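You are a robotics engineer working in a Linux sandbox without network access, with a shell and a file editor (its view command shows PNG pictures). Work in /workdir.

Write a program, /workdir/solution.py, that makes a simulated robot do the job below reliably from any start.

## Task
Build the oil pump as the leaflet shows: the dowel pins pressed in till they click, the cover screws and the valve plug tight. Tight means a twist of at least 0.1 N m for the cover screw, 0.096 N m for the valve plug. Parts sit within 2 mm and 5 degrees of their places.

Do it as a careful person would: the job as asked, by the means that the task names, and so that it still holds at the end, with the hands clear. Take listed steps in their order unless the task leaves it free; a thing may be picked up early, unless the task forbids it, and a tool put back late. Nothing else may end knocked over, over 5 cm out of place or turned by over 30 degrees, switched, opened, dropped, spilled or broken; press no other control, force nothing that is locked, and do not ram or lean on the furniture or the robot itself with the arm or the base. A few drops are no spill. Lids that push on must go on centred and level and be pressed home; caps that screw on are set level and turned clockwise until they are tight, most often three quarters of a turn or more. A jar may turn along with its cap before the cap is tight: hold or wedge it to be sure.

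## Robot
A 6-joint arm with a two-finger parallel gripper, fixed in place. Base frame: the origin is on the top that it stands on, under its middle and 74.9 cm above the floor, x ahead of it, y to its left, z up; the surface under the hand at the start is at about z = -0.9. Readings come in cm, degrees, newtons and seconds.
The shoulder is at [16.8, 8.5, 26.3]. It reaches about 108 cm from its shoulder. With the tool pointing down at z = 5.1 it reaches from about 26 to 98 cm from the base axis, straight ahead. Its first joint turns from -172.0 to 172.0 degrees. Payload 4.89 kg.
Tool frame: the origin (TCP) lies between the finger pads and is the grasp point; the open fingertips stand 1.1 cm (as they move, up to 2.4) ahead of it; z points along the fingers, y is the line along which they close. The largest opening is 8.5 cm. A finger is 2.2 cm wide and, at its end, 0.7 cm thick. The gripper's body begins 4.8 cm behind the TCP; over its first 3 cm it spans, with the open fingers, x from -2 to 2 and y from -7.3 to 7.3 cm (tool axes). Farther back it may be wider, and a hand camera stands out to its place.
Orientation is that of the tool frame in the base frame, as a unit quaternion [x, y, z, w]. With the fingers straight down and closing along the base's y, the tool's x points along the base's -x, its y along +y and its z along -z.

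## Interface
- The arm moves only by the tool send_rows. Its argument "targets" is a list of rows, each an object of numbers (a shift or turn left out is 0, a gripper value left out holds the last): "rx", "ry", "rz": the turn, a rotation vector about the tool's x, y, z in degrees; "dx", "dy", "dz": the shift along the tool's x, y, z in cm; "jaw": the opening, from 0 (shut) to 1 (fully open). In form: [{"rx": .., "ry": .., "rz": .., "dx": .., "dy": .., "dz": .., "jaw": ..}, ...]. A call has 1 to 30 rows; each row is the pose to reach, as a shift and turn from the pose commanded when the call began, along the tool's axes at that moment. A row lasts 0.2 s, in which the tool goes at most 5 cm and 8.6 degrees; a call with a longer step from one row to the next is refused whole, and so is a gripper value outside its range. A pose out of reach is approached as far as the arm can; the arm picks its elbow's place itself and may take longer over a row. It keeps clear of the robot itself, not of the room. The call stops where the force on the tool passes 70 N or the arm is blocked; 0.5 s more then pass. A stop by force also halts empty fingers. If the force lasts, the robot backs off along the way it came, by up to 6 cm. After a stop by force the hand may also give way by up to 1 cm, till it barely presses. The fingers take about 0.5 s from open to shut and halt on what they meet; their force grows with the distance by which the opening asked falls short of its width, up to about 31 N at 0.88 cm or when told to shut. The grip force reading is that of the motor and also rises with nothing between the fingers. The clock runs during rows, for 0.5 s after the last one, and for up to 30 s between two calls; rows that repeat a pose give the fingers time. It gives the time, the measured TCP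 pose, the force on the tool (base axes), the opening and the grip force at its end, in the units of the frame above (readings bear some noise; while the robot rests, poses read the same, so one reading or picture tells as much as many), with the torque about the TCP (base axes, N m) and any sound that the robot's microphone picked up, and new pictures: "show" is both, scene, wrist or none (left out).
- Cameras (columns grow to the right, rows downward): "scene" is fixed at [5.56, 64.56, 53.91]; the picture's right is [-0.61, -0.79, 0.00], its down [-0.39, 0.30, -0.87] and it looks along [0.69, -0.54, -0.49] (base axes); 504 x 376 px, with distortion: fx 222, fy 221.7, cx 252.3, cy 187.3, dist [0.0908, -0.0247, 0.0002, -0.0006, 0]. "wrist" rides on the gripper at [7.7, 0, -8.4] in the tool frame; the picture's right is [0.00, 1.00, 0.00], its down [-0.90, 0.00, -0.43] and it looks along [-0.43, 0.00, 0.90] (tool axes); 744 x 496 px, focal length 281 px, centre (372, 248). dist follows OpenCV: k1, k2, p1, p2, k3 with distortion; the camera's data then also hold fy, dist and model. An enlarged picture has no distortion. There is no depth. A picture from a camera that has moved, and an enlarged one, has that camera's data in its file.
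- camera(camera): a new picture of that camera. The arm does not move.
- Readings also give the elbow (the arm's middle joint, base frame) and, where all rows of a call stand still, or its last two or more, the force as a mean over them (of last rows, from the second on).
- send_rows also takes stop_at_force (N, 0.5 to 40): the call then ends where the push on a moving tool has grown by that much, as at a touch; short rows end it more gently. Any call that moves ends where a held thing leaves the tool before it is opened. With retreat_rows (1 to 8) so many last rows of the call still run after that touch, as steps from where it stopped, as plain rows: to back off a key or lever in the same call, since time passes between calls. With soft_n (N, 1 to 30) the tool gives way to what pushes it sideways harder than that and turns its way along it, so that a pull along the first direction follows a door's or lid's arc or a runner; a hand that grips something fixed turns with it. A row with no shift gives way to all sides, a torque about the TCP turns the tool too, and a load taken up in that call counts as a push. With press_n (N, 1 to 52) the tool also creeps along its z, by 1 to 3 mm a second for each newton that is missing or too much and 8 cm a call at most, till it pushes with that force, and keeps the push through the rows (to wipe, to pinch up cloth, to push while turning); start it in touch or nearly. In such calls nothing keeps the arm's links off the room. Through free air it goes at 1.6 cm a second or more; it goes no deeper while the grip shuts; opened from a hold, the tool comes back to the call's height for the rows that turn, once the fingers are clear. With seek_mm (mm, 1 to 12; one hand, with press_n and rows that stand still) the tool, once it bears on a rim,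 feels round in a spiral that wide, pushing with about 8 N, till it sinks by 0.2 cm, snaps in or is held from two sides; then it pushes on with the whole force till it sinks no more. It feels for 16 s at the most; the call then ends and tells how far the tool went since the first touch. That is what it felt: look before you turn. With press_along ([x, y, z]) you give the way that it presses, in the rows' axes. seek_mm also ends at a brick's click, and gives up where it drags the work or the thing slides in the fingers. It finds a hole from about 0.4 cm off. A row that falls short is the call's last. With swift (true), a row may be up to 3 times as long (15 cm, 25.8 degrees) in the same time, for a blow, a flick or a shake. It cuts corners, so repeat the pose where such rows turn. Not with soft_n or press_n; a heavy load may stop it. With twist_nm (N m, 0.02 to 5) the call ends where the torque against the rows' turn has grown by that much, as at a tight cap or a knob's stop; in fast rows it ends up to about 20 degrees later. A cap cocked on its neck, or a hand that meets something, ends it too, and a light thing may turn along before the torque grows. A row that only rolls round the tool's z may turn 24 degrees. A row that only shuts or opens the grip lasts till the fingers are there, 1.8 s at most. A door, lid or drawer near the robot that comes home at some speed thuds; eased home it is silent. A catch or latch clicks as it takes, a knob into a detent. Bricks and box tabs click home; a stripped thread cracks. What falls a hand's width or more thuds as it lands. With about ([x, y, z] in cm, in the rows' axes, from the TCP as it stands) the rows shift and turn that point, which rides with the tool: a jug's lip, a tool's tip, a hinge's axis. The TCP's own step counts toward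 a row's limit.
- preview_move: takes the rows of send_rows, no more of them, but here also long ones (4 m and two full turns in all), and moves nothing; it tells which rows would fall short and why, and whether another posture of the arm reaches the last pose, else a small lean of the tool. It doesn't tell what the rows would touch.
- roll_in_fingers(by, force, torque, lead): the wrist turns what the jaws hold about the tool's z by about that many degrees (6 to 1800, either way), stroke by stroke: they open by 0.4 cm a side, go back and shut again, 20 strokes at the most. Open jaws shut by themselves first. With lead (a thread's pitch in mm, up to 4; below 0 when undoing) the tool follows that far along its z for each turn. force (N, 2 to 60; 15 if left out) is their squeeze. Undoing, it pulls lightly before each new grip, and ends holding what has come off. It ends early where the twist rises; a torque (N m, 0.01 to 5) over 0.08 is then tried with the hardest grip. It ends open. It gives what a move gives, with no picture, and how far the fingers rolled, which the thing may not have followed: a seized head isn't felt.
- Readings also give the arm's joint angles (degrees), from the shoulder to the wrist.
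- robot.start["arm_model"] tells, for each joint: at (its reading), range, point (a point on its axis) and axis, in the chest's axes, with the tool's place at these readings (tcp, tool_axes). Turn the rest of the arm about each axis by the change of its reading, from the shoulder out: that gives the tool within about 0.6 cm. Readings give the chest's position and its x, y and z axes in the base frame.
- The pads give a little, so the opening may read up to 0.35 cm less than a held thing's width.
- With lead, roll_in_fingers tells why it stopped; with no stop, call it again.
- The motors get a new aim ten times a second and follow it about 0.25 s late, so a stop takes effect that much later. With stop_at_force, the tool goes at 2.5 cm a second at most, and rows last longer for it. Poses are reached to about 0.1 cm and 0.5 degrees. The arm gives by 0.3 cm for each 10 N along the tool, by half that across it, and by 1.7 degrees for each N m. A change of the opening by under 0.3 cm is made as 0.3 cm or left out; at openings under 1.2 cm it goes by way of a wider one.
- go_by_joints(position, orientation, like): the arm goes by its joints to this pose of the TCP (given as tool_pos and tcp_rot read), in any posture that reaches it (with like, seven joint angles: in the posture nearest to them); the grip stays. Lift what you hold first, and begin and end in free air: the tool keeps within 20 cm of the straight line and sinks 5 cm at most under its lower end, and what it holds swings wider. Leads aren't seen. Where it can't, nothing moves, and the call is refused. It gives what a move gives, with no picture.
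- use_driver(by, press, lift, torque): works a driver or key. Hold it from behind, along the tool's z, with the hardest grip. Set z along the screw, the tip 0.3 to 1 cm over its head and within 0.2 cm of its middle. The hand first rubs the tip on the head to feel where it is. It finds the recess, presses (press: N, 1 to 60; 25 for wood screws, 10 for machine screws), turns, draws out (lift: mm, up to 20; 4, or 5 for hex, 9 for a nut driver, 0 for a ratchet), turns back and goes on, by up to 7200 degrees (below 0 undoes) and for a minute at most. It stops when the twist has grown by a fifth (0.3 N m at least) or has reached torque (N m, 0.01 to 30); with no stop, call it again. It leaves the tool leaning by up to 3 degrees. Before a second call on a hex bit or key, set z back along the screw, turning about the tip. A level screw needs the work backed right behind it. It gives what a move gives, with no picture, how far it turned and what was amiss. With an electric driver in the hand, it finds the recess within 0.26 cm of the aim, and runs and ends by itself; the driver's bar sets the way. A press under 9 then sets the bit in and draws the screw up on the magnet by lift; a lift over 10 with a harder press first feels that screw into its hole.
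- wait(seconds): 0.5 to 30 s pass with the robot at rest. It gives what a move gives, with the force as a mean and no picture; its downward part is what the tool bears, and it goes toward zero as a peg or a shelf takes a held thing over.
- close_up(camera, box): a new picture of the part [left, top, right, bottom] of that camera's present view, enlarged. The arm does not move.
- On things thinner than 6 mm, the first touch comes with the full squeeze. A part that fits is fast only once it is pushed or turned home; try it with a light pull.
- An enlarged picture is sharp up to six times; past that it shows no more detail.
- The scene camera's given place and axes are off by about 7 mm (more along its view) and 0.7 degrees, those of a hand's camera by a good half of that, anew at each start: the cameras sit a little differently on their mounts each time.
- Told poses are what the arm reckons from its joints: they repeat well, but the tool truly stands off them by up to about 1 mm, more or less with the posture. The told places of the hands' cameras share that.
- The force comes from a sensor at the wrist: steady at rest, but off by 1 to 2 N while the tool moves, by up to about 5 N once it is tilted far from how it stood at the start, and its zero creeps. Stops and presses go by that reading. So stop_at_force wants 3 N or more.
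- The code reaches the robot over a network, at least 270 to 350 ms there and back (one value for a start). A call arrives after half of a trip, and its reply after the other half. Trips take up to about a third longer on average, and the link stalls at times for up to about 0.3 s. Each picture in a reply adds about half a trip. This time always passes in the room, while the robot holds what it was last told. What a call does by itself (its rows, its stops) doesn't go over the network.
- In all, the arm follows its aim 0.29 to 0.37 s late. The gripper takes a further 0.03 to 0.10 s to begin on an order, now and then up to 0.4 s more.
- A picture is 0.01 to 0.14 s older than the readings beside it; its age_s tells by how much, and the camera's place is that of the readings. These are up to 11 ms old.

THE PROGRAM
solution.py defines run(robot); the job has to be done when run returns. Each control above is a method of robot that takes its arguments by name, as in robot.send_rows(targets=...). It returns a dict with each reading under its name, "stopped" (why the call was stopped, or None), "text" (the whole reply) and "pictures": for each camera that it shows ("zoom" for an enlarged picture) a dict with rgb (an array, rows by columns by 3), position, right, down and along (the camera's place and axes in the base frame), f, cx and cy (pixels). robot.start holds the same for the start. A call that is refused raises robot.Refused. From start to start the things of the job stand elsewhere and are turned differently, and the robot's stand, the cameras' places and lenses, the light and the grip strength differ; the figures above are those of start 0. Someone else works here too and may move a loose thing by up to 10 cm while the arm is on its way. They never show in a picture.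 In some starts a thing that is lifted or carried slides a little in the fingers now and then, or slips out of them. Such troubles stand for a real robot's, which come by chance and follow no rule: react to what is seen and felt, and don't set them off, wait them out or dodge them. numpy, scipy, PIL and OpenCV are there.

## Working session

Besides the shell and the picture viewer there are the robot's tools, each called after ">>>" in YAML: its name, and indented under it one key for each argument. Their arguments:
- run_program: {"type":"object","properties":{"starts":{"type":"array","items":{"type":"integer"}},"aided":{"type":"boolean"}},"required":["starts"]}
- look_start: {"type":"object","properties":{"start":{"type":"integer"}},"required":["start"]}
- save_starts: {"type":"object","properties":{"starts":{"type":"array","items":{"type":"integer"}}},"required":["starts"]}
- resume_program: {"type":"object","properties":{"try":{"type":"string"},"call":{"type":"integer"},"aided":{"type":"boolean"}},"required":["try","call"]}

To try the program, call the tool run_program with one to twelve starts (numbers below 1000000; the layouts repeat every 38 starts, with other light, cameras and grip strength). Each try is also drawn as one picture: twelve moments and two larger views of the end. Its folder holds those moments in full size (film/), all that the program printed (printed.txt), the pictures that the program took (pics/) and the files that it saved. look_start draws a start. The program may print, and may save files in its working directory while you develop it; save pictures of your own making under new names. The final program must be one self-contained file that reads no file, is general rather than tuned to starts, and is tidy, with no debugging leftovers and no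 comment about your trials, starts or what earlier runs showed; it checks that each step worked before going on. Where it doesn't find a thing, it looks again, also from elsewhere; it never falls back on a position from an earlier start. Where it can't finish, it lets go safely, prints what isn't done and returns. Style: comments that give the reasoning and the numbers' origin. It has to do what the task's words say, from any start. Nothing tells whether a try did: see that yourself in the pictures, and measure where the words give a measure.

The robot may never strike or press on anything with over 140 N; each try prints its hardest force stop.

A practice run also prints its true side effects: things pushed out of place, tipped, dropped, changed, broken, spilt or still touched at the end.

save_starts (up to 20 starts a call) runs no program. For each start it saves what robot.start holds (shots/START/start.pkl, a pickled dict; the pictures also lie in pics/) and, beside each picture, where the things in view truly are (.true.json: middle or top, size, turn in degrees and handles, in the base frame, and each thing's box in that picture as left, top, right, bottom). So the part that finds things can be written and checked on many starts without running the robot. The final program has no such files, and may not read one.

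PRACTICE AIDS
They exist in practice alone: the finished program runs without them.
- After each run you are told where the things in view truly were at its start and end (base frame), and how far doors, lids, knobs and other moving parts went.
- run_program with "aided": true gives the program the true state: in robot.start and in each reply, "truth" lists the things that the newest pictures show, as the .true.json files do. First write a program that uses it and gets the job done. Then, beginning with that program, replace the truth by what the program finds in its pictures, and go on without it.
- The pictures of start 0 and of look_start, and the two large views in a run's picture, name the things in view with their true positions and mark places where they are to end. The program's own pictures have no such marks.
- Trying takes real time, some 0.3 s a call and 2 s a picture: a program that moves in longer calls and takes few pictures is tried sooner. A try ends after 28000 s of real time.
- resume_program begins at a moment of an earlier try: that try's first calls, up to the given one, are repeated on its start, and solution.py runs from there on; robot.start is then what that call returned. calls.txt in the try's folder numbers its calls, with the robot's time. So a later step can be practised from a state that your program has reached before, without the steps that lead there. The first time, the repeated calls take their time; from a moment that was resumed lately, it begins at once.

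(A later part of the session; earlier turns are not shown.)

```bash
cd /workdir && cat src/40_things.py src/50_scout.py
```

```text
# ------------------------------------------------------------------------------------------------
# The things of the job
# ------------------------------------------------------------------------------------------------

# The pump's frame: the origin is the pocket's middle on the top face, x points to the valve tower.
SCREW_HOLES = [polar(3.8, angle) for angle in (90, 215, 325)]
DOWEL_HOLES = [polar(3.6, angle) for angle in (25, 155)]
SHAFT = np.array([0.282, 0.0, 0.0])
VALVE_MOUTH = np.array([8.077, 0.0, 0.787])
PUMP_HEIGHT, PLATE_TOP, COVER_THICKNESS = 6.02, -5.22, 0.63
STAND_HEIGHT, STAND_DEPTH, DRIVER_TIP = 4.2, 3.31, 4.75
LEAFLET_LEAN = 28.0


@dataclass(frozen=True)
class Grip:
    """A stretch of a part's axis by which it can be held, and its width there."""
    width: float
    low: float
    high: float
    flats: tuple = ()  # headings in the part's frame along which the jaws may close; none if round
    by_ends: bool = False  # end to end instead: low and high then span the end faces


@dataclass(eq=False)
class Kind:
    name: str
    shape: Shape
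    period: float = 0.0    # of its symmetry about its own z; 0 if it is round
    flips: bool = False    # whether its two ends are alike
    grips: tuple = ()      # the first is the one for fitting it
    tilts: tuple = (0,)    # of its axis when it rests on something flat
    odd_tilts: tuple = ()  # the same when it leans on something or has fallen
    tints: tuple = (-9, 9)  # the range of log(blue / red) in its colour, against the bench's


@dataclass(eq=False)
class Thing:
    kind: Kind
    pose: np.ndarray
    fitted: bool = False
    tried: tuple = ()  # tool poses of the grasps made on it where it now is

    def solids(self):
        return [carried(self.pose, solid) for solid in self.kind.shape.solids]


def flange_outline():
    points = np.vstack([circle(0.95, hole) for hole in SCREW_HOLES + DOWEL_HOLES] + [circle(3.51)])
    return points[ConvexHull(points).vertices]


def outer_lobes(widened=0.0):
    """The outer rotor's bore: a circle into which five round lobes stand."""
    off = np.radians(wrap(np.arange(0, 360, 3), 72))
    square = (0.926 - widened) ** 2 - (2.221 * np.sin(off)) ** 2
    to_lobe = np.where(square > 0, 2.221 * np.cos(off) - np.sqrt(np.abs(square)), np.inf)
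    return circle(1, count=120) * np.minimum(1.914 + widened, to_lobe)[:, None]


def inner_lobes():
    angles = np.linspace(0, 2 * np.pi, 96, endpoint=False)
    radii = 1.204 - 0.289 * np.cos(4 * angles) + 0.052 * np.cos(8 * angles)
    return circle(1, count=96) * radii[:, None]


def bevelled(outline, bottom, top, bevel):
    return [(bottom, outline), (top - bevel, outline), (top, inset(outline, bevel))]


def with_pump_holes(shape):
    shape.hole((0, 0), 0, 2.533, 0.11).hole(VALVE_MOUTH, VALVE_MOUTH[2], 0.74, 0.144)
    for hole in SCREW_HOLES:
        shape.hole(hole, 0, 0.307, 0.11)
    for hole in DOWEL_HOLES:
        shape.hole(hole, 0, 0.418, 0.11)
    return shape


def pump_face_shape():
    """The sharp edges at the pump's top, on which the camera is calibrated."""
    shape = Shape(0.08).loft([(-0.075, flange_outline()), (0, inset(flange_outline(), 0.075))])
    return with_pump_holes(shape.turned([(0.687, 1.4), (0.787, 1.3)], centre=VALVE_MOUTH))


def pump_shape():
    plate = rectangle(18.97, 12.5, (2.285, 0.25))
    shape = Shape(0.2).loft(bevelled(plate, -PUMP_HEIGHT, PLATE_TOP, 0.145), cornered=True)
    for bolt in itertools.product((-6.11, 10.68), (-4.9, 5.4)):
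        shape.turned([(PLATE_TOP, 0.8), (-5.1, 0.8)], centre=bolt)
        shape.turned([(-5.1, 0.55), (-4.65, 0.55)], centre=bolt)
    shape.loft(bevelled(flange_outline(), PLATE_TOP, 0, 0.075))
    shape.turned([(PLATE_TOP, 1.7), (-4.4, 1.4), (0.687, 1.4), (0.787, 1.3)], [1, 0, 1, 1], VALVE_MOUTH)
    for duct in rectangle(3.6, 2.2, (5.2, 0)), rectangle(1.8, 1.5, (5.3, -1.7)):
        shape.loft([(PLATE_TOP, duct), (-2.2, duct)], [0, 0.3])
    return with_pump_holes(shape)


def cover_shape():
    """The origin is on the underside, under the knob that takes the shaft's end."""
    shape = Shape(0.15).loft(bevelled(flange_outline() - SHAFT[:2], 0, COVER_THICKNESS, 0.08))
    shape.turned([(COVER_THICKNESS, 1.39), (2.65, 1.39), (2.85, 1.19)])
    for holes, radius in (SCREW_HOLES, 0.35), (DOWEL_HOLES, 0.45):
        for hole in holes:
            shape.hole(hole - SHAFT, COVER_THICKNESS, radius, 0.08)
    return shape


def driver_shape():
    section = circle(1, count=48)  # the handle's section is a rounded square, a little oblong
    section = section / (np.abs(section) ** 2.73).sum(1)[:, None] ** (1 / 2.73) * (1.029, 0.971)
    profile = [(-0.45, 1.19), (-0.2, 1.34), (0.1, 1.34), (0.635, 1.243), (1.3, 1.49), (2.1, 1.625),
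               (3.0, 1.652), (3.85, 1.646), (4.25, 1.477), (4.48, 1.12), (4.63, 0.6)]
    colour_changes = [z in (0.635, 3.85) for z, _ in profile]
    shape = Shape(0.12).loft([(z, radius * section) for z, radius in profile], colour_changes)
    return shape.turned([(-4.75, 0.1), (-4.2, 0.3), (-0.45, 0.3)], [0, 0, 0])


def leaflet_shape():
    """An A3 sheet that leans back; the origin is the middle of its lower edge."""
    return Shape(1.0).loft([(z, rectangle(42, 0.3, (0, z * np.tan(np.radians(LEAFLET_LEAN)))))
                            for z in np.linspace(0, 26.5, 19)], [1] + 17 * [0] + [1])


def block_shape(size_x, size_y, height, holes):
    shape = Shape(0.2).loft(bevelled(rectangle(size_x, size_y), 0, height, 0.08), cornered=True)
    for x, y, radius in holes:
        shape.hole((x, y), height, radius, 0.07)
    return shape


PUMP_FACE = pump_face_shape()
TOWER_TOP = PUMP_FACE.above(0.5)
PUMP = Kind("pump body", pump_shape(), 360)
LEAFLET = Kind("leaflet", leaflet_shape(), 360)
TUB = Kind("grease tub", Shape(1.0).turned([(0, 9), (13, 9)]))
STAND = Kind("screwdriver stand", block_shape(9, 9, STAND_HEIGHT, [(0, 0, 0.37)]), 90)
ROTOR_BLOCK = Kind("rotor block", block_shape(16, 10, 2.88, [(4, 0, 0.637)]), 360)
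SCREW_BLOCK = Kind("screw block", block_shape(20, 10, 1.7, [
    (-7.5, 2.5, 0.424), (-2.5, 2.5, 0.424), (2.5, 2.5, 0.73), (7.5, 2.5, 0.626),
    (-7.5, -2.5, 0.3), (-2.5, -2.5, 0.3), (2.5, -2.5, 0.3), (7.5, -2.5, 0.765)]), 360)

STEEL, BRASS, BLUE = (-0.15, 0.55), (-9, -0.2), (0.8, 9)
OUTER_ROTOR = Kind(
    "outer rotor",
    Shape(0.15).turned([(-1.174, 2.4), (-1.074, 2.5), (1.074, 2.5), (1.174, 2.4)])
    .loft([(1.094, outer_lobes()), (1.174, outer_lobes(0.08))], hollow=True),
    72, True, (Grip(5.0, -1.07, 1.07),), (0,), (12, 24, 36, 90))
INNER_ROTOR = Kind(
    "inner rotor",
    Shape(0.1).turned([(-2.8, 0.452), (-2.6, 0.6), (-1.17, 0.6)], [1, 0, 1])
    .turned([(1.17, 0.6), (2.6, 0.6), (2.8, 0.452)], [1, 0, 1])
    .loft([(-1.17, inset(inner_lobes(), 0.1))] + bevelled(inner_lobes(), -1.07, 1.17, 0.1)),
    90, True, (Grip(1.2, 1.3, 2.6), Grip(5.6, -0.45, 0.45, by_ends=True)),
    (0, 90), (30, 46, 60, 74), STEEL)
DOWEL = Kind(
    "dowel pin",
    Shape(0.07).turned([(-1.11, 0.277), (-0.91, 0.385), (0.91, 0.385), (1.11, 0.277)], [1, 0, 0, 1]),
    0, True, (Grip(0.77, -0.91, 0.91), Grip(2.22, -0.27, 0.27, by_ends=True)),
    (90,), (0, 35, 50, 63, 76), STEEL)
COVER = Kind("cover", cover_shape(), 360, False, (Grip(2.8, 0.9, 2.65),), (0,), (8, 16, 24))
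SCREW = Kind(
    "cover screw",
    Shape(0.07).turned([(-1.1, 0.18), (-1.0, 0.28), (0.69, 0.28)], [0.5, 0, 0])
    .turned([(0.69, 0.536), (0.973, 0.536), (1.1, 0.435)], [1, 0, 0.5]).drawn(circle(0.3), 1.1),
    0, False, (Grip(1.06, 0.69, 0.97), Grip(0.56, -1.0, 0.6), Grip(2.2, -0.18, 0.18, by_ends=True)),
    (80,), (0, 35, 51, 66, 94, 108, 124, 140, 180), BRASS)
PLUNGER = Kind(
    "relief plunger",
    Shape(0.07).turned([(-1.0, 0.58), (-0.856, 0.7), (-0.47, 0.7), (0.47, 0.7), (0.856, 0.7),
                        (1.0, 0.58)], [1, 0.3, 1, 1, 0.3, 1]),
    0, True, (Grip(1.4, -0.85, 0.85), Grip(2.0, -0.55, 0.55, by_ends=True)),
    (0, 90), (25, 45, 68), STEEL)
SPRING = Kind(
    "relief spring",
    Shape(0.07).turned([(-1.05, 0.54), (-0.99, 0.59), (0.99, 0.59), (1.05, 0.54)], [0, 0, 0, 0])
    .drawn(circle(0.41), 1.0),
    0, True, (Grip(1.18, -1.0, 1.0), Grip(2.1, -0.55, 0.55, by_ends=True)),
    (0, 90), (25, 45, 68), BLUE)
PLUG = Kind(
    "valve plug",
    Shape(0.09).turned([(-1.03, 0.68), (-0.93, 0.78), (-0.278, 0.78)], [1, 0, 0])
    .turned([(-0.278, 1.15), (-0.05, 1.15)])
    .loft(bevelled(circle(1.1, count=6), -0.05, 1.03, 0.06), cornered=True),
    60, False, (Grip(1.9, 0.05, 0.97, tuple(range(30, 360, 60))), Grip(1.56, -0.93, -0.4),
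                Grip(2.06, -0.65, 0.65, by_ends=True)),
    (0, 93), (25, 50, 72, 120, 180), BRASS)
DRIVER = Kind("screwdriver", driver_shape(), 180, False, (Grip(3.2, 2.4, 3.2, (90, 270)),),
              (0,), (60, 75, 88))

PARTS = {OUTER_ROTOR: 1, INNER_ROTOR: 1, DOWEL: 2, COVER: 1, SCREW: 3, PLUNGER: 1, SPRING: 1, PLUG: 1}


class Bench:
    """What has been found on the bench."""

    # The plate that the arm stands on, raised on its pedestal.
    ARM_BASE = np.c_[rectangle(38, 25, (-1, 0)), np.full(4, 10.5)]

    def __init__(self):
        self.floor = 0.0    # the arm stands on the bench, so its top is within 1 cm of this
        self.unseen = 28.0  # the height up to which things may stand that have not been found yet
        self.things = []

    def all(self, *kinds):
        return [thing for thing in self.things if thing.kind in kinds]

    def loose(self, kind):
        return [thing for thing in self.all(kind) if not thing.fitted]

    def add(self, kind, pose):
        self.things.append(Thing(kind, pose))
        return self.things[-1]

    def forget(self, *things):
        self.things = [thing for thing in self.things if thing not in things]

    @property
    def pump(self):
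        return self.all(PUMP)[0].pose

    def terrain(self, room, without=()):
        solids = [self.ARM_BASE]
        for thing in self.things:
            if thing.kind is LEAFLET:  # it is light and known less well, and its easel is behind it
                around = np.c_[rectangle(3, 7, (0, 2)), np.full(4, 1.0)]
                solids += [carried(thing.pose, np.vstack(solid[:, None] + around))
                           for solid in LEAFLET.shape.solids]
            elif thing not in without:
                solids += thing.solids()
        if room == TRAVEL_ROOM:  # anywhere but within the 26 cm that the shoulder sweeps
            solids += [np.array([SHOULDER * X + polar(radius, azimuth + side, self.unseen)
                                 for radius in (26, 130) for side in (0, 20)])
                       for azimuth in range(0, 360, 20)]
        return Terrain(self.floor, solids, room)


# ------------------------------------------------------------------------------------------------
# Carrying the camera about
# ------------------------------------------------------------------------------------------------

@functools.lru_cache(maxsize=None)
def cameras_round_origin(distance):
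    sights = [(0, 0)] + list(itertools.product(range(0, 360, 30), (14, 28, 40)))
    return np.array([turn(UP, azimuth) @ turn(Y, zenith) @ shift(z=distance) @ turn(X, 180)
                     @ turn(UP, roll) for azimuth, zenith in sights for roll in range(0, 360, 30)])


class Rover:
    """Takes the hand from place to place over the bench, and takes the pictures."""

    def __init__(self, arm, bench):
        self.arm, self.bench = arm, bench
        self.mount = np.eye(4)  # how the camera truly sits, against its told pose
        self.lens = arm.robot.start["pictures"]["wrist"]
        self.hold = None

    def load(self):
        return [carried(self.hold.inner, self.hold.thing.kind.shape.corners[::3])] if self.hold else []

    def terrain(self, room):
        return self.bench.terrain(room, [self.hold.thing] if self.hold else [])

    def headroom(self, poses, opening=0.0):
        """How far each pose is above the least height for travelling."""
        opening = self.arm.opening if self.hold else opening
        return self.terrain(TRAVEL_ROOM).clearance(poses, opening, self.load()) - TRAVEL_HEIGHT

    def travel(self, goal, opening=0.0):
        """Goes to the goal clear of everything. Empty jaws take the opening; shut, they hide least."""
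        arm = self.arm
        way = route(arm.aim, goal, self.terrain(TRAVEL_ROOM), max(arm.opening, opening), self.load())
        if way is None or not arm.would_reach(way):
            raise NoWay("there is no free way to a pose")
        arm.glide(way, None if self.hold else opening)

    def approach(self, goal, opening=0.0):
        """Travels to over the goal and feels its way down, as something may have been put there."""
        headroom = self.headroom(goal, opening)[0]
        if np.isinf(headroom):
            raise NoWay("a pose is out of reach")
        if not (self.hold and apart(self.arm.aim, goal) < 1.5 and turned_by(self.arm.aim, goal) < 8):
            self.travel(raised(goal, max(0.5, -headroom)), opening)
        if self.arm.feel(goal, 6, step=1.0):
            raise Setback("the hand met something on its way down")

    def view(self, picture):
        hand = [list(itertools.product(*zip(np.minimum(a, b) - room - 0.03, np.maximum(a, b) + room + 0.03)))
                for a, b, room in hand_boxes(self.arm.opening)[:-2]]
        return View(picture, self.mount, [carried(self.arm.pose, box) for box in hand])

    def wide_view(self):
        return self.view(self.arm.robot.camera(camera="wrist")["pictures"]["wrist"])

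    def enlarged(self, box):
        return self.arm.robot.close_up(camera="wrist", box=[int(side) for side in box])["pictures"]["zoom"]

    def close_view(self, target, width):
        """A picture of so many cm round the target; more than six times enlarged is no sharper."""
        whole = np.array(self.lens["rgb"].shape[1::-1])
        local = carried(inverse(self.arm.pose @ CAMERA @ self.mount), target)
        size = whole * np.clip(self.lens["f"] * width / local[2] / whole[0], 1 / 6, 1)
        corner = np.clip((whole - size) / 2 + self.lens["f"] * local[:2] / local[2], 0, whole - size)
        return self.view(self.enlarged([*corner, *(corner + size)]))

    def sharp_view(self):
        """The two thirds of the picture that the hand leaves free, pieced together at three times
        the size."""
        height, width = self.lens["rgb"].shape[:2]
        focal, centre = 3 * self.lens["f"], 3 * np.array([self.lens["cx"], self.lens["cy"]])
        rgb = np.zeros((2 * height, 3 * width, 3), np.uint8)
        for left, top in itertools.product((0, width, 2 * width), (0, height)):
            corner = np.array([left, top])
            tile = self.enlarged(np.r_[np.floor(corner / 3), np.ceil((corner + (width, height)) / 3)])
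            scale = focal / tile["f"]
            offset = centre - corner - 0.5 - scale * (np.array([tile["cx"], tile["cy"]]) - 0.5)
            piece = cv2.warpAffine(np.float32(tile["rgb"]), np.c_[scale * np.eye(2), offset],
                                   (width, height), borderMode=cv2.BORDER_REPLICATE)
            if left or top:  # each piece is exposed by itself, so it is matched to its neighbour
                seam = (rgb[top - 1, left:left + width], piece[0]) if top else (
                    rgb[:height, left - 1], piece[:, 0])
                piece *= np.median((seam[0] + 1.0) / (seam[1] + 1))
            rgb[top:top + height, left:left + width] = np.minimum(piece + 0.5, 255)
        return self.view(tile | {"rgb": rgb, "f": focal, "cx": centre[0], "cy": centre[1]})

    def views_of(self, target, size, count=3, distance=22.0, earlier=(), without=(), aside=0.0):
        """Pictures of a thing of this radius from directions that nothing blocks, 40 degrees apart
        if that can be had. The camera aims low, so that the thing shows above the fingertips; with
        aside it also aims so many degrees to one side, and takes a new roll."""
        cameras = np.vstack([cameras_round_origin(distance + more) for more in (0, 4, 10)])
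        poses = (frame(target) @ cameras @ turn(X, -min(heading((distance, size)), 16))
                 @ turn(Y, aside) @ inverse(CAMERA))
        poses = poses[axis_of(poses)[:, 2] < -0.6]
        poses = poses[self.headroom(poses) > 0]
        eyes = place_of(poses @ CAMERA)
        sights = unit(eyes - target)
        spots = target + np.c_[circle(min(size, 0.7), count=6), np.full(6, 0.15)]
        rays = spots[:, None] + sights[:, None, None] * np.geomspace(0.3, distance, 30)[:, None]
        hidden = (self.bench.terrain(0, without).gap(rays) < 0).mean(1)
        drawback = 500 * hidden + 12 * length(eyes - target)  # costs count as degrees of joint travel
        views = list(earlier)
        for _ in range(min(count + 12, len(poses))):
            steps = np.abs(joints_for(poses) - np.nan_to_num(joints_for(self.arm.aim)))
            cost = drawback + (steps * (2, 2, 1.5, 1, 1, 1)).max(1)
            for view in views:
                spread = np.degrees(np.arccos(np.clip(sights @ unit(view.eye - target), -1, 1)))
                cost += 8 * np.maximum(40 - spread, 0)
                if aside:
                    cost += 150 * (poses[:, :3, 1] @ view.pose[:3, 0])
            drawback[cost.argmin()] = np.inf
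            try:
                self.travel(poses[cost.argmin()])
            except NoWay:
                continue
            views.append(self.close_view(target, 3 * size + 3))
            if len(views) == len(earlier) + count:
                break
        if len(views) == len(earlier):
            raise Setback("the camera cannot be brought near")
        return views

    def overlook(self, position, target, yaws):
        """Holds the camera high over position, or as near to it as the arm gets, with the target in
        the middle of the picture's free part, which is 13 degrees off the fingers' direction."""
        offset = (position - SHOULDER) * (1, 1, 0)
        easiest = position - offset + 55 * unit(offset)
        now = np.nan_to_num(joints_for(self.arm.aim))
        for share, rise in itertools.product((0, 0.2, 0.4, 0.6, 0.8, 1), (0, 4, 8, 12)):
            eye = position + share * (easiest - position) + rise * UP
            sight = unit(target - eye)
            swing = turn(unit(np.cross(-UP, sight)), angle_between(-UP, sight))
            poses = np.array([frame(eye) @ swing @ hand_down((0, 0, 0), yaw, 13) @ frame(-place_of(CAMERA))
                              for yaw in yaws])
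            for pose in sorted(poses[self.headroom(poses) > 0],
                               key=lambda pose: np.abs(joints_for(pose) - now).max()):
                with suppress(NoWay):
                    return self.travel(pose)
        raise Setback("the camera cannot be brought over the bench")
```

```bash
cd /workdir && cat src/52_match.py src/55_survey.py
```

```text
# ------------------------------------------------------------------------------------------------
# Recognising things
# ------------------------------------------------------------------------------------------------

def search_scale(kind):
    """Pixels per cm at which a kind is searched for."""
    return float(np.clip(17 / kind.shape.size, 4.5, 15))


@functools.lru_cache(maxsize=None)
def attitudes_of(kind, tilts):
    """Rotations that cover these tilts in steps of three pixels, each with the height at which the
    thing's origin then is over what it rests on."""
    def angles(span, radius):
        return np.linspace(0, span, max(1, round(np.radians(span) * radius * search_scale(kind) / 3)),
                           endpoint=False)

    girth = length(kind.shape.corners[:, :2]).max()
    rotations = [turn(UP, yaw) @ turn(Y, tilt) @ turn(UP, spin)
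                 for tilt in tilts for spin in angles(kind.period, girth * (0.6 if tilt % 180 else 1))
                 for yaw in angles(0 if tilt % 180 == 0 else 180 if kind.flips and tilt == 90 else 360,
                                   kind.shape.size)]
    return [(rotation, -carried(rotation, kind.shape.corners)[:, 2].min()) for rotation in rotations]


def freedom_of(kind):
    return LEVEL_FREEDOM if not kind.grips else FULL_FREEDOM if kind.period else ROUND_FREEDOM


def best_fit(kind, views, spot, reach, grounds, tilts=None, least=0.0):
    """The (agreement, pose) of a kind that rests on one of these heights within reach of the spot.
    What scores under least in the coarse search is not looked at closely."""
    attitudes = attitudes_of(kind, tilts or kind.tilts)
    middle = np.mean(grounds) + np.mean([height for _, height in attitudes])
    attitudes = [(rotation, np.add(grounds, height - middle)) for rotation, height in attitudes]
    scale = search_scale(kind)
    found = search(kind.shape, views, shift(spot[0], spot[1], middle), reach, scale, attitudes, keep=4)
    fits = [(0.0, found[0][1])]
    for score, pose in found:
        if score > max(least, 0.85 * found[0][0]):
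            pose = refine(kind.shape, views, pose, freedom_of(kind), np.geomspace(2 / scale, 0.04, 5))
            fits.append((agreement(kind.shape, views, pose), pose))
    return max(fits, key=lambda fit: fit[0])


def seated_fit(kind, shape, views, pose):
    """The (agreement, pose) of a part that is at the pose or stands up to 2 cm proud of it."""
    spins = [(rotation, np.arange(-0.2, 2.01, 0.1)) for rotation, _ in attitudes_of(kind, (0,))]
    found = [pose] + [pose for _, pose in search(shape, views, pose, 0.4, 2 * search_scale(kind), spins, keep=2)]
    found = [refine(shape, views, pose, freedom_of(kind), stiffness=5) for pose in found]
    return max(((agreement(shape, views, pose), pose) for pose in found), key=lambda fit: fit[0])


def in_fingers(kind, view, tool, inner):
    """The pose of a held thing."""
    return refine(kind.shape, [view], tool @ inner, freedom_of(kind), stiffness=40)


def rests_on(terrain, kind, pose):
    """Whether a pose is possible: neither sunk into what is there nor hovering over it."""
    corners = carried(pose, kind.shape.corners)
    core = corners + 0.3 * (corners.mean(0) - corners) * (1, 1, 0)
    return np.percentile(core[:, 2] - terrain.height(core), 10) > -0.35 and terrain.gap(corners) < 0.6


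def in_sight(view, points, terrain):
    """Which of the points the picture shows, with nothing known in between."""
    ways = unit(view.eye - points)
    seen = view.shows(points)
    for along in np.geomspace(0.25, 30, 18):
        ahead = points + along * ways
        seen &= ahead[..., 2] > terrain.height(ahead)
    return seen


def views_on(views, spot, terrain, count=4):
    """The views that show a spot best: unhindered, large and from different directions."""
    around = spot + np.c_[np.vstack([circle(0.3, count=4), circle(0.7, count=8)]), np.zeros(12)]
    around = around[around[:, 2] > terrain.height(around)] if terrain.gap(spot[None]) > 0 else spot[None]
    shares = np.array([in_sight(view, np.vstack([around, spot]), terrain).mean() for view in views])
    merits = {view: 2 * share + 0.4 * np.log(view.scale_at(spot))
              for view, share in zip(views, shares) if share > 0.6 * shares.max()}
    chosen = []
    while merits and len(chosen) < count:
        chosen.append(max(merits, key=lambda view: merits[view] + min(
            [angle_between(view.eye - spot, other.eye - spot) for other in chosen] + [45]) / 60))
        del merits[chosen[-1]]
    return chosen


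def strange_spots(views, bench, centre, reach):
    """Places within reach (x, y) of a level frame where the views show edges of all directions that
    belong to no known thing, the most striking first."""
    terrain = bench.terrain(0)
    xs, ys = np.meshgrid(*(np.arange(-r, r, 0.25) for r in reach))
    points = carried(centre, np.dstack([xs, ys, 0 * xs]))
    points[..., 2] = terrain.height(points) + 0.6
    total = count = 0
    for view in views:
        scale = view.focal / (view.eye[2] - bench.floor)
        known = np.zeros(view.usable.shape, np.uint8)
        for thing in bench.things:
            edges = carried(thing.pose, thing.kind.shape.edges(thing.pose, view.eye)[0])
            for pixel in view.project(edges[view.shows(edges)]):
                cv2.circle(known, np.rint(pixel).astype(int), round(0.2 * scale), 1, -1)
            if thing.kind is LEAFLET or (thing.kind.grips and not thing.fitted):
                for solid in thing.solids():
                    view.paint(known, solid, 1)
        field = edge_field(view.rgb, view.usable > known, max(0.9, scale / 25))
        size, real, imaginary = cv2.split(cv2.blur(cv2.blur(np.float32(np.dstack(
            [np.abs(field), field.real, field.imag])), (round(1.3 * scale),) * 2), (round(scale),) * 2))
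        seen = in_sight(view, points, terrain)
        total += seen * np.sqrt(view.sample(size - np.hypot(real, imaginary), points).clip(0))
        count += seen
    score = ndimage.gaussian_filter(total / (count + 0.5), 1) ** 2
    score -= np.median(score[count > 0])  # what the camera's grain gives everywhere
    score[length((points - place_of(bench.pump))[..., :2]) < 2.3] = 0  # the ports in the pocket
    return [points[spot] for spot in peaks(score, 13, 0.05)]


def tint_of(views, pose):
    """How much bluer than red the middle of a thing is, as a logarithm."""
    points = carried(pose, np.outer(np.linspace(-0.6, 0.8, 15), UP))[None]
    red, _, blue = np.median(np.vstack([view.sample(view.rgb, points)[0] for view in views]), 0) + 5
    return np.log(blue / red)


# ------------------------------------------------------------------------------------------------
# Finding things
# ------------------------------------------------------------------------------------------------

def is_blue(rgb):
    red, green, blue = np.moveaxis(rgb, -1, 0)
    return (blue > 1.4 * red + 6) & (blue > 1.15 * green)


def is_red(rgb):
    red, green, blue = np.moveaxis(rgb, -1, 0)
    return (red > 1.7 * green + 6) & (green < 1.45 * blue + 10)


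def peaks(values, spacing, least):
    """The (row, column) of each local maximum, the highest first."""
    spots = np.argwhere((values == ndimage.maximum_filter(values, spacing)) & (values > least))
    found = []
    for spot in sorted(map(tuple, spots), key=lambda spot: -values[spot]):
        if all(length(np.subtract(spot, other)) > spacing / 2 for other in found):
            found.append(spot)
    return found


def patches(views, z, has_colour, width):
    """Places on a level where the views agree on a patch of a colour about so wide. What has that
    colour at another height, like the leaflet's drawings, falls elsewhere in each view."""
    tops = [TopView(view, shift(45, 0, z), (65, 100), 2) for view in views]
    votes = sum(has_colour(top.rgb) & top.usable for top in tops)
    share = (votes / np.maximum(sum(top.usable for top in tops), 2)) ** 2
    share = ndimage.gaussian_filter(share, 0.6 * width)
    return [tops[0].points[spot] for spot in peaks(share, int(2 * width), 0.04)]


def leaflet_in(views, side):
    """The leaflet's likeliest pose on the +y side of a level frame: the one whose outline has bright
    paper inside and something darker outside."""
    sheet = turn(X, 90 - LEAFLET_LEAN) @ shift(y=15)
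    rim = np.vstack([np.linspace(a, b, 10)[1:-1] for a, b in
                     zip(rectangle(2, 2), np.roll(rectangle(2, 2), 1, 0))])
    inside, outside = (carried(sheet, np.c_[rim * (21 + by, 15 + by), 0 * rim[:, 0]]) for by in (-1.3, 1.3))
    places = np.array([shift(x, y) for x in np.arange(-30, 40, 1.25) for y in np.arange(10, 55, 1.25)])
    papers = [np.log(ndimage.grey_closing(view.rgb.min(2), 9) + 15) for view in views]
    best = []
    for yaw in range(-45, 46, 3):
        poses, score = side @ places @ turn(UP, yaw), 0
        for view, paper in zip(views, papers):
            within, without = carried(poses, inside), carried(poses, outside)
            contrast = view.sample(paper, within) - view.sample(paper, without)
            score += (np.tanh(3 * contrast) * view.shows(within) * view.shows(without)).mean(1)
        best.append((score.max(), poses[score.argmax()]))
    return max(best, key=lambda item: item[0])[1]


class Scout:
    """Finds the things on the bench and keeps the bench's list of them up to date."""

    # Close pictures show about 0.6 to 0.9 of a true thing's edges, and up to 0.4 of a wrong one's.
    SURE, LIKELY = 0.55, 0.42

    def __init__(self, rover):
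        self.rover, self.bench = rover, rover.bench
        self.bench_tint = 0.0

    @property
    def work_area(self):
        return self.bench.pump @ shift(5, 0, -PUMP_HEIGHT)

    def survey(self):
        """Works its way down: each step finds the things that the next must keep clear of."""
        views = self.find_pump() + self.find_leaflet()
        self.bench.unseen = 11.0  # the screwdriver in its stand
        self.calibrate()
        sharp = self.overview(1)
        red, _, blue = np.median([view.rgb[::20, ::20] for view in sharp], (0, 1, 2)) + 5
        self.bench_tint = np.log(blue / red)
        self.find_fixtures(sharp, views)
        self.bench.unseen = 7.0  # the inner rotor on end; this stays, as parts may be moved
        self.sort_out(sharp, self.work_area, (55, 36))

    def find_pump(self):
        """Looks out for the blue base plate and checks each such patch against the pump's edges."""
        wide, ahead = [], heading(place_of(self.rover.arm.pose))
        for radius, azimuths in (52, (0, -25, 25)), (66, (55, 18, -18, -55)), (45, (-100, 100)):
            for azimuth in np.add(ahead, azimuths):
                with suppress(Setback):
                    self.rover.overlook(polar(radius, azimuth, 52), polar(radius + 8, azimuth),
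                                        [azimuth + 180])
                    wide.append(self.rover.wide_view())
            for spot in patches(wide, self.bench.floor, is_blue, 12)[:3]:
                with suppress(Setback):
                    guess = frame(spot + (0, 0, PUMP_HEIGHT - 0.5))
                    views = self.rover.views_of(spot, 12, 2, 48.0)
                    spins = [(turn(UP, yaw), [0.0]) for yaw in range(0, 360, 4)]
                    score, pose = search(PUMP.shape, views, guess, 8, 2.5, spins)[0]
                    if score > 0.3:
                        self.bench.add(PUMP, pose)
                        return wide
        raise Setback("the pump body was not found")

    def find_leaflet(self):
        """The leaflet is the one tall thing near. It faces the worker, who reads the plate's label
        from -y, so the other side of the pump is looked at first."""
        for quarter in 0, 90, -90, 180:
            side = self.bench.pump @ shift(z=-PUMP_HEIGHT) @ turn(UP, quarter)
            views = []
            for x in -12, 22, 5:
                with suppress(Setback):
                    self.rover.overlook(carried(side, (x, -2, 48)), carried(side, (5, 33, 12)),
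                                        heading(side[:3, 1]) + np.arange(0, 360, 45))
                    views.append(self.rover.wide_view())
                if len(views) > 1:
                    pose = refine(LEAFLET.shape, views, leaflet_in(views, side), [2, 3, 4], (1.5, 1, 0.7))
                    if agreement(LEAFLET.shape, views, pose, 0.8) > 0.5:
                        self.bench.add(LEAFLET, pose)
                        return views
        raise Setback("the leaflet was not found")

    def calibrate(self):
        """Fits the camera's mount and the pump's pose together, to pictures that differ in
        direction, distance and roll and that have the pump off their middle."""
        pump, = self.bench.all(PUMP)
        views = []
        for distance, aside in (42.0, -5), (20.0, 22), (22.0, -22), (16.0, 3), (18.0, -12), (17.0, 12), (40.0, 5):
            views = self.rover.views_of(carried(pump.pose, (2.5, 0, 0.8)), 6, 1, distance, views,
                                        aside=aside)
        spins = [(turn(UP, yaw), [0.0]) for yaw in np.arange(-6, 6.1, 1.5)]
        apparent = [search(PUMP_FACE, [view], pump.pose, 2.5, 10, spins)[0][1] for view in views]
        apparent = [refine(PUMP_FACE, [view], pose, LEVEL_FREEDOM, (0.3, 0.2, 0.12))
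                    for view, pose in zip(views, apparent)]
        marks = np.array(SCREW_HOLES + DOWEL_HOLES + [VALVE_MOUTH])

        def misses(change):
            pose = nudged(pump.pose, np.r_[0, 0, change[6:]])
            return np.r_[np.ravel([view.project(carried(pose, marks), nudged(view.pose, change))
                                   - view.project(carried(seen, marks))
                                   for view, seen in zip(views, apparent)]), 3 * change[:6]]

        change = least_squares(misses, np.zeros(10), loss="soft_l1", f_scale=2).x
        for view in views:
            view.remount(nudged(self.rover.mount, change))
        pose = refine(PUMP_FACE, views, nudged(pump.pose, np.r_[0, 0, change[6:]]), LEVEL_FREEDOM,
                      (0.1, 0.06, 0.05, 0.04, 0.04, 0.04), stiffness=0.01, with_mount=True)
        if agreement(PUMP_FACE, views, pose) < self.LIKELY:
            raise Setback("the pump's edges do not agree between the pictures")
        pump.pose, self.rover.mount = pose, np.linalg.inv(views[0].told) @ views[0].pose
        self.bench.floor = place_of(pose)[2] - PUMP_HEIGHT

    def overview(self, spread):
        """Six sharp pictures from round the work area, so that every nook shows in some of them."""
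        area, views = self.work_area, []
        for x, y in spread * np.array([(-27, -10), (-27, 12), (0, 12), (27, 12), (27, -10), (0, -14)]):
            with suppress(Setback):
                self.rover.overlook(carried(area, (x, y, 44)), carried(area, (0.7 * x, y * (1 - 1 / spread), 0)),
                                    heading(area[:3, 1]) + np.array([0, 180]))
                views.append(self.rover.sharp_view())
        return views

    def find_fixtures(self, views, wide):
        floor = self.bench.floor
        for kind in ROTOR_BLOCK, SCREW_BLOCK:
            spins = [(turn(UP, yaw), [0.0]) for yaw in range(0, 180, 5)]
            _, rough = search(kind.shape, views, self.work_area, (45, 25), 2, spins)[0]
            self.bench.add(kind, best_fit(kind, views, place_of(rough), 3, [floor])[1])
        self.find_stand(views)
        for spot in patches(views + wide, floor + 11.5, is_red, 12):  # the tub's red lid
            if all(length((spot - place_of(thing.pose))[:2]) > 15 for thing in self.bench.things):
                self.bench.add(TUB, shift(spot[0], spot[1], floor))

    def find_stand(self, views):
        """The screwdriver's red cap, 9.5 cm up, tells where it and its stand are."""
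        floor = self.bench.floor
        fits = [best_fit(STAND, views, spot, 3, [floor])
                for spot in patches(views, floor + 9.5, is_red, 3)[:8]]
        if not fits:
            raise Setback("the screwdriver was not found")
        stand = max(fits, key=lambda fit: fit[0])[1]
        _, driver = best_fit(DRIVER, views, place_of(stand), 1, [floor + STAND_HEIGHT - STAND_DEPTH])
        self.bench.add(STAND, stand)
        self.bench.add(DRIVER, driver)

    def missing(self):
        return [kind for kind, count in PARTS.items() if len(self.bench.all(kind)) < count]

    def recognise(self, kinds, views, spot, reach, terrain, odd=False):
        """The (merit, kind, pose) that fits best near the spot, going by edges and by colour."""
        grounds = terrain.height(spot + np.c_[np.vstack([circle(0.5), circle(1.3)]), np.zeros(80)])
        grounds = np.unique(grounds[grounds <= max(spot[2], grounds.min())].round(1))
        fits = []
        for kind in kinds:
            tilts = kind.odd_tilts if odd else kind.tilts
            merit, pose = best_fit(kind, views, spot, reach or kind.shape.size + 0.2, grounds, tilts, 0.25)
            tint = tint_of(views, pose) - self.bench_tint
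            off_colour = max(kind.tints[0] - tint, tint - kind.tints[1], 0)
            fits.append((merit * np.exp(-(off_colour / 0.3) ** 2) * rests_on(terrain, kind, pose), kind, pose))
        return max(fits, key=lambda fit: fit[0])

    def sort_out(self, views, centre, reach):
        """Takes a close look at whatever the views show that may be a missing part."""
        def known(spot, things):
            return any(length((spot - place_of(thing.pose))[:2]) < thing.kind.shape.size
                       for thing in things if thing.kind.grips and not thing.fitted)

        terrain, guesses = self.bench.terrain(0), {}
        for spot in strange_spots(views, self.bench, centre, reach)[:40]:
            best = views_on(views, spot, terrain)
            if len(best) > 1 and not known(spot, [guess for guess in guesses if guesses[guess] > self.LIKELY]):
                merit, kind, pose = self.recognise(self.missing(), best, spot, None, terrain)
                guesses[Thing(kind, pose) if merit > 0.25 else Thing(INNER_ROTOR, frame(spot))] = merit
        in_vain = []
        for guess in sorted(guesses, key=guesses.get, reverse=True):
            spot = place_of(guess.pose)
            if not self.missing() or len(in_vain) == 6:
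                break
            if not known(spot, self.bench.things) and all(length(spot - other) > 1.5 for other in in_vain):
                with suppress(Setback):
                    if not self.examine(spot, guess.kind.shape.size):
                        in_vain.append(spot)

    def examine(self, spot, size):
        views, terrain = self.rover.views_of(spot, size + 0.5), self.bench.terrain(0)
        fits = [self.recognise(self.missing(), views, spot, None, terrain)]
        if fits[0][0] < self.SURE:
            fits.append(self.recognise(self.missing(), views, spot, None, terrain, odd=True))
        merit, kind, pose = max(fits, key=lambda fit: fit[0])
        return merit > self.LIKELY and self.bench.add(kind, pose)

    def find(self, kind, near=None):
        """A loose part of the kind. If none is known, looks round the place where it was last,
        then over the whole bench, and behind the things that may hide it."""
        def look_round(spot):
            self.sort_out(self.rover.views_of(spot, 11, 5, 30.0), frame(spot), (16, 16))

        def look_over(spread):
            self.sort_out(self.overview(spread), self.work_area, (55 * spread, 36 * spread))

        looks = [(look_round, near), (look_round, carried(self.bench.pump, (2.5, 0, -3))), (look_over, 1),
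                 *((look_round, place_of(thing.pose)) for thing in self.bench.all(STAND, ROTOR_BLOCK)),
                 (look_over, 1.4)]
        for look, where in looks:
            if where is not None and not self.bench.loose(kind):
                with suppress(Setback):
                    look(where)
        if not self.bench.loose(kind):
            raise Lost(f"no {kind.name} was found")
        return self.bench.loose(kind)[0]

    def locate(self, thing):
        """Measures a thing's pose from close by; false if it is no longer there."""
        kind, spot = thing.kind, place_of(thing.pose)
        views = self.rover.views_of(spot, kind.shape.size + 0.5, without=[thing])
        terrain = self.bench.terrain(0, [thing])
        pose = refine(kind.shape, views, thing.pose, freedom_of(kind))
        fits = [(agreement(kind.shape, views, pose), kind, pose)]
        fits += [self.recognise([kind], views, spot, 2.0, terrain, odd) for odd in (False, True)]
        merit, _, pose = max(fits, key=lambda fit: fit[0])
        if merit > self.LIKELY:
            thing.pose = pose
        return merit > self.LIKELY
```

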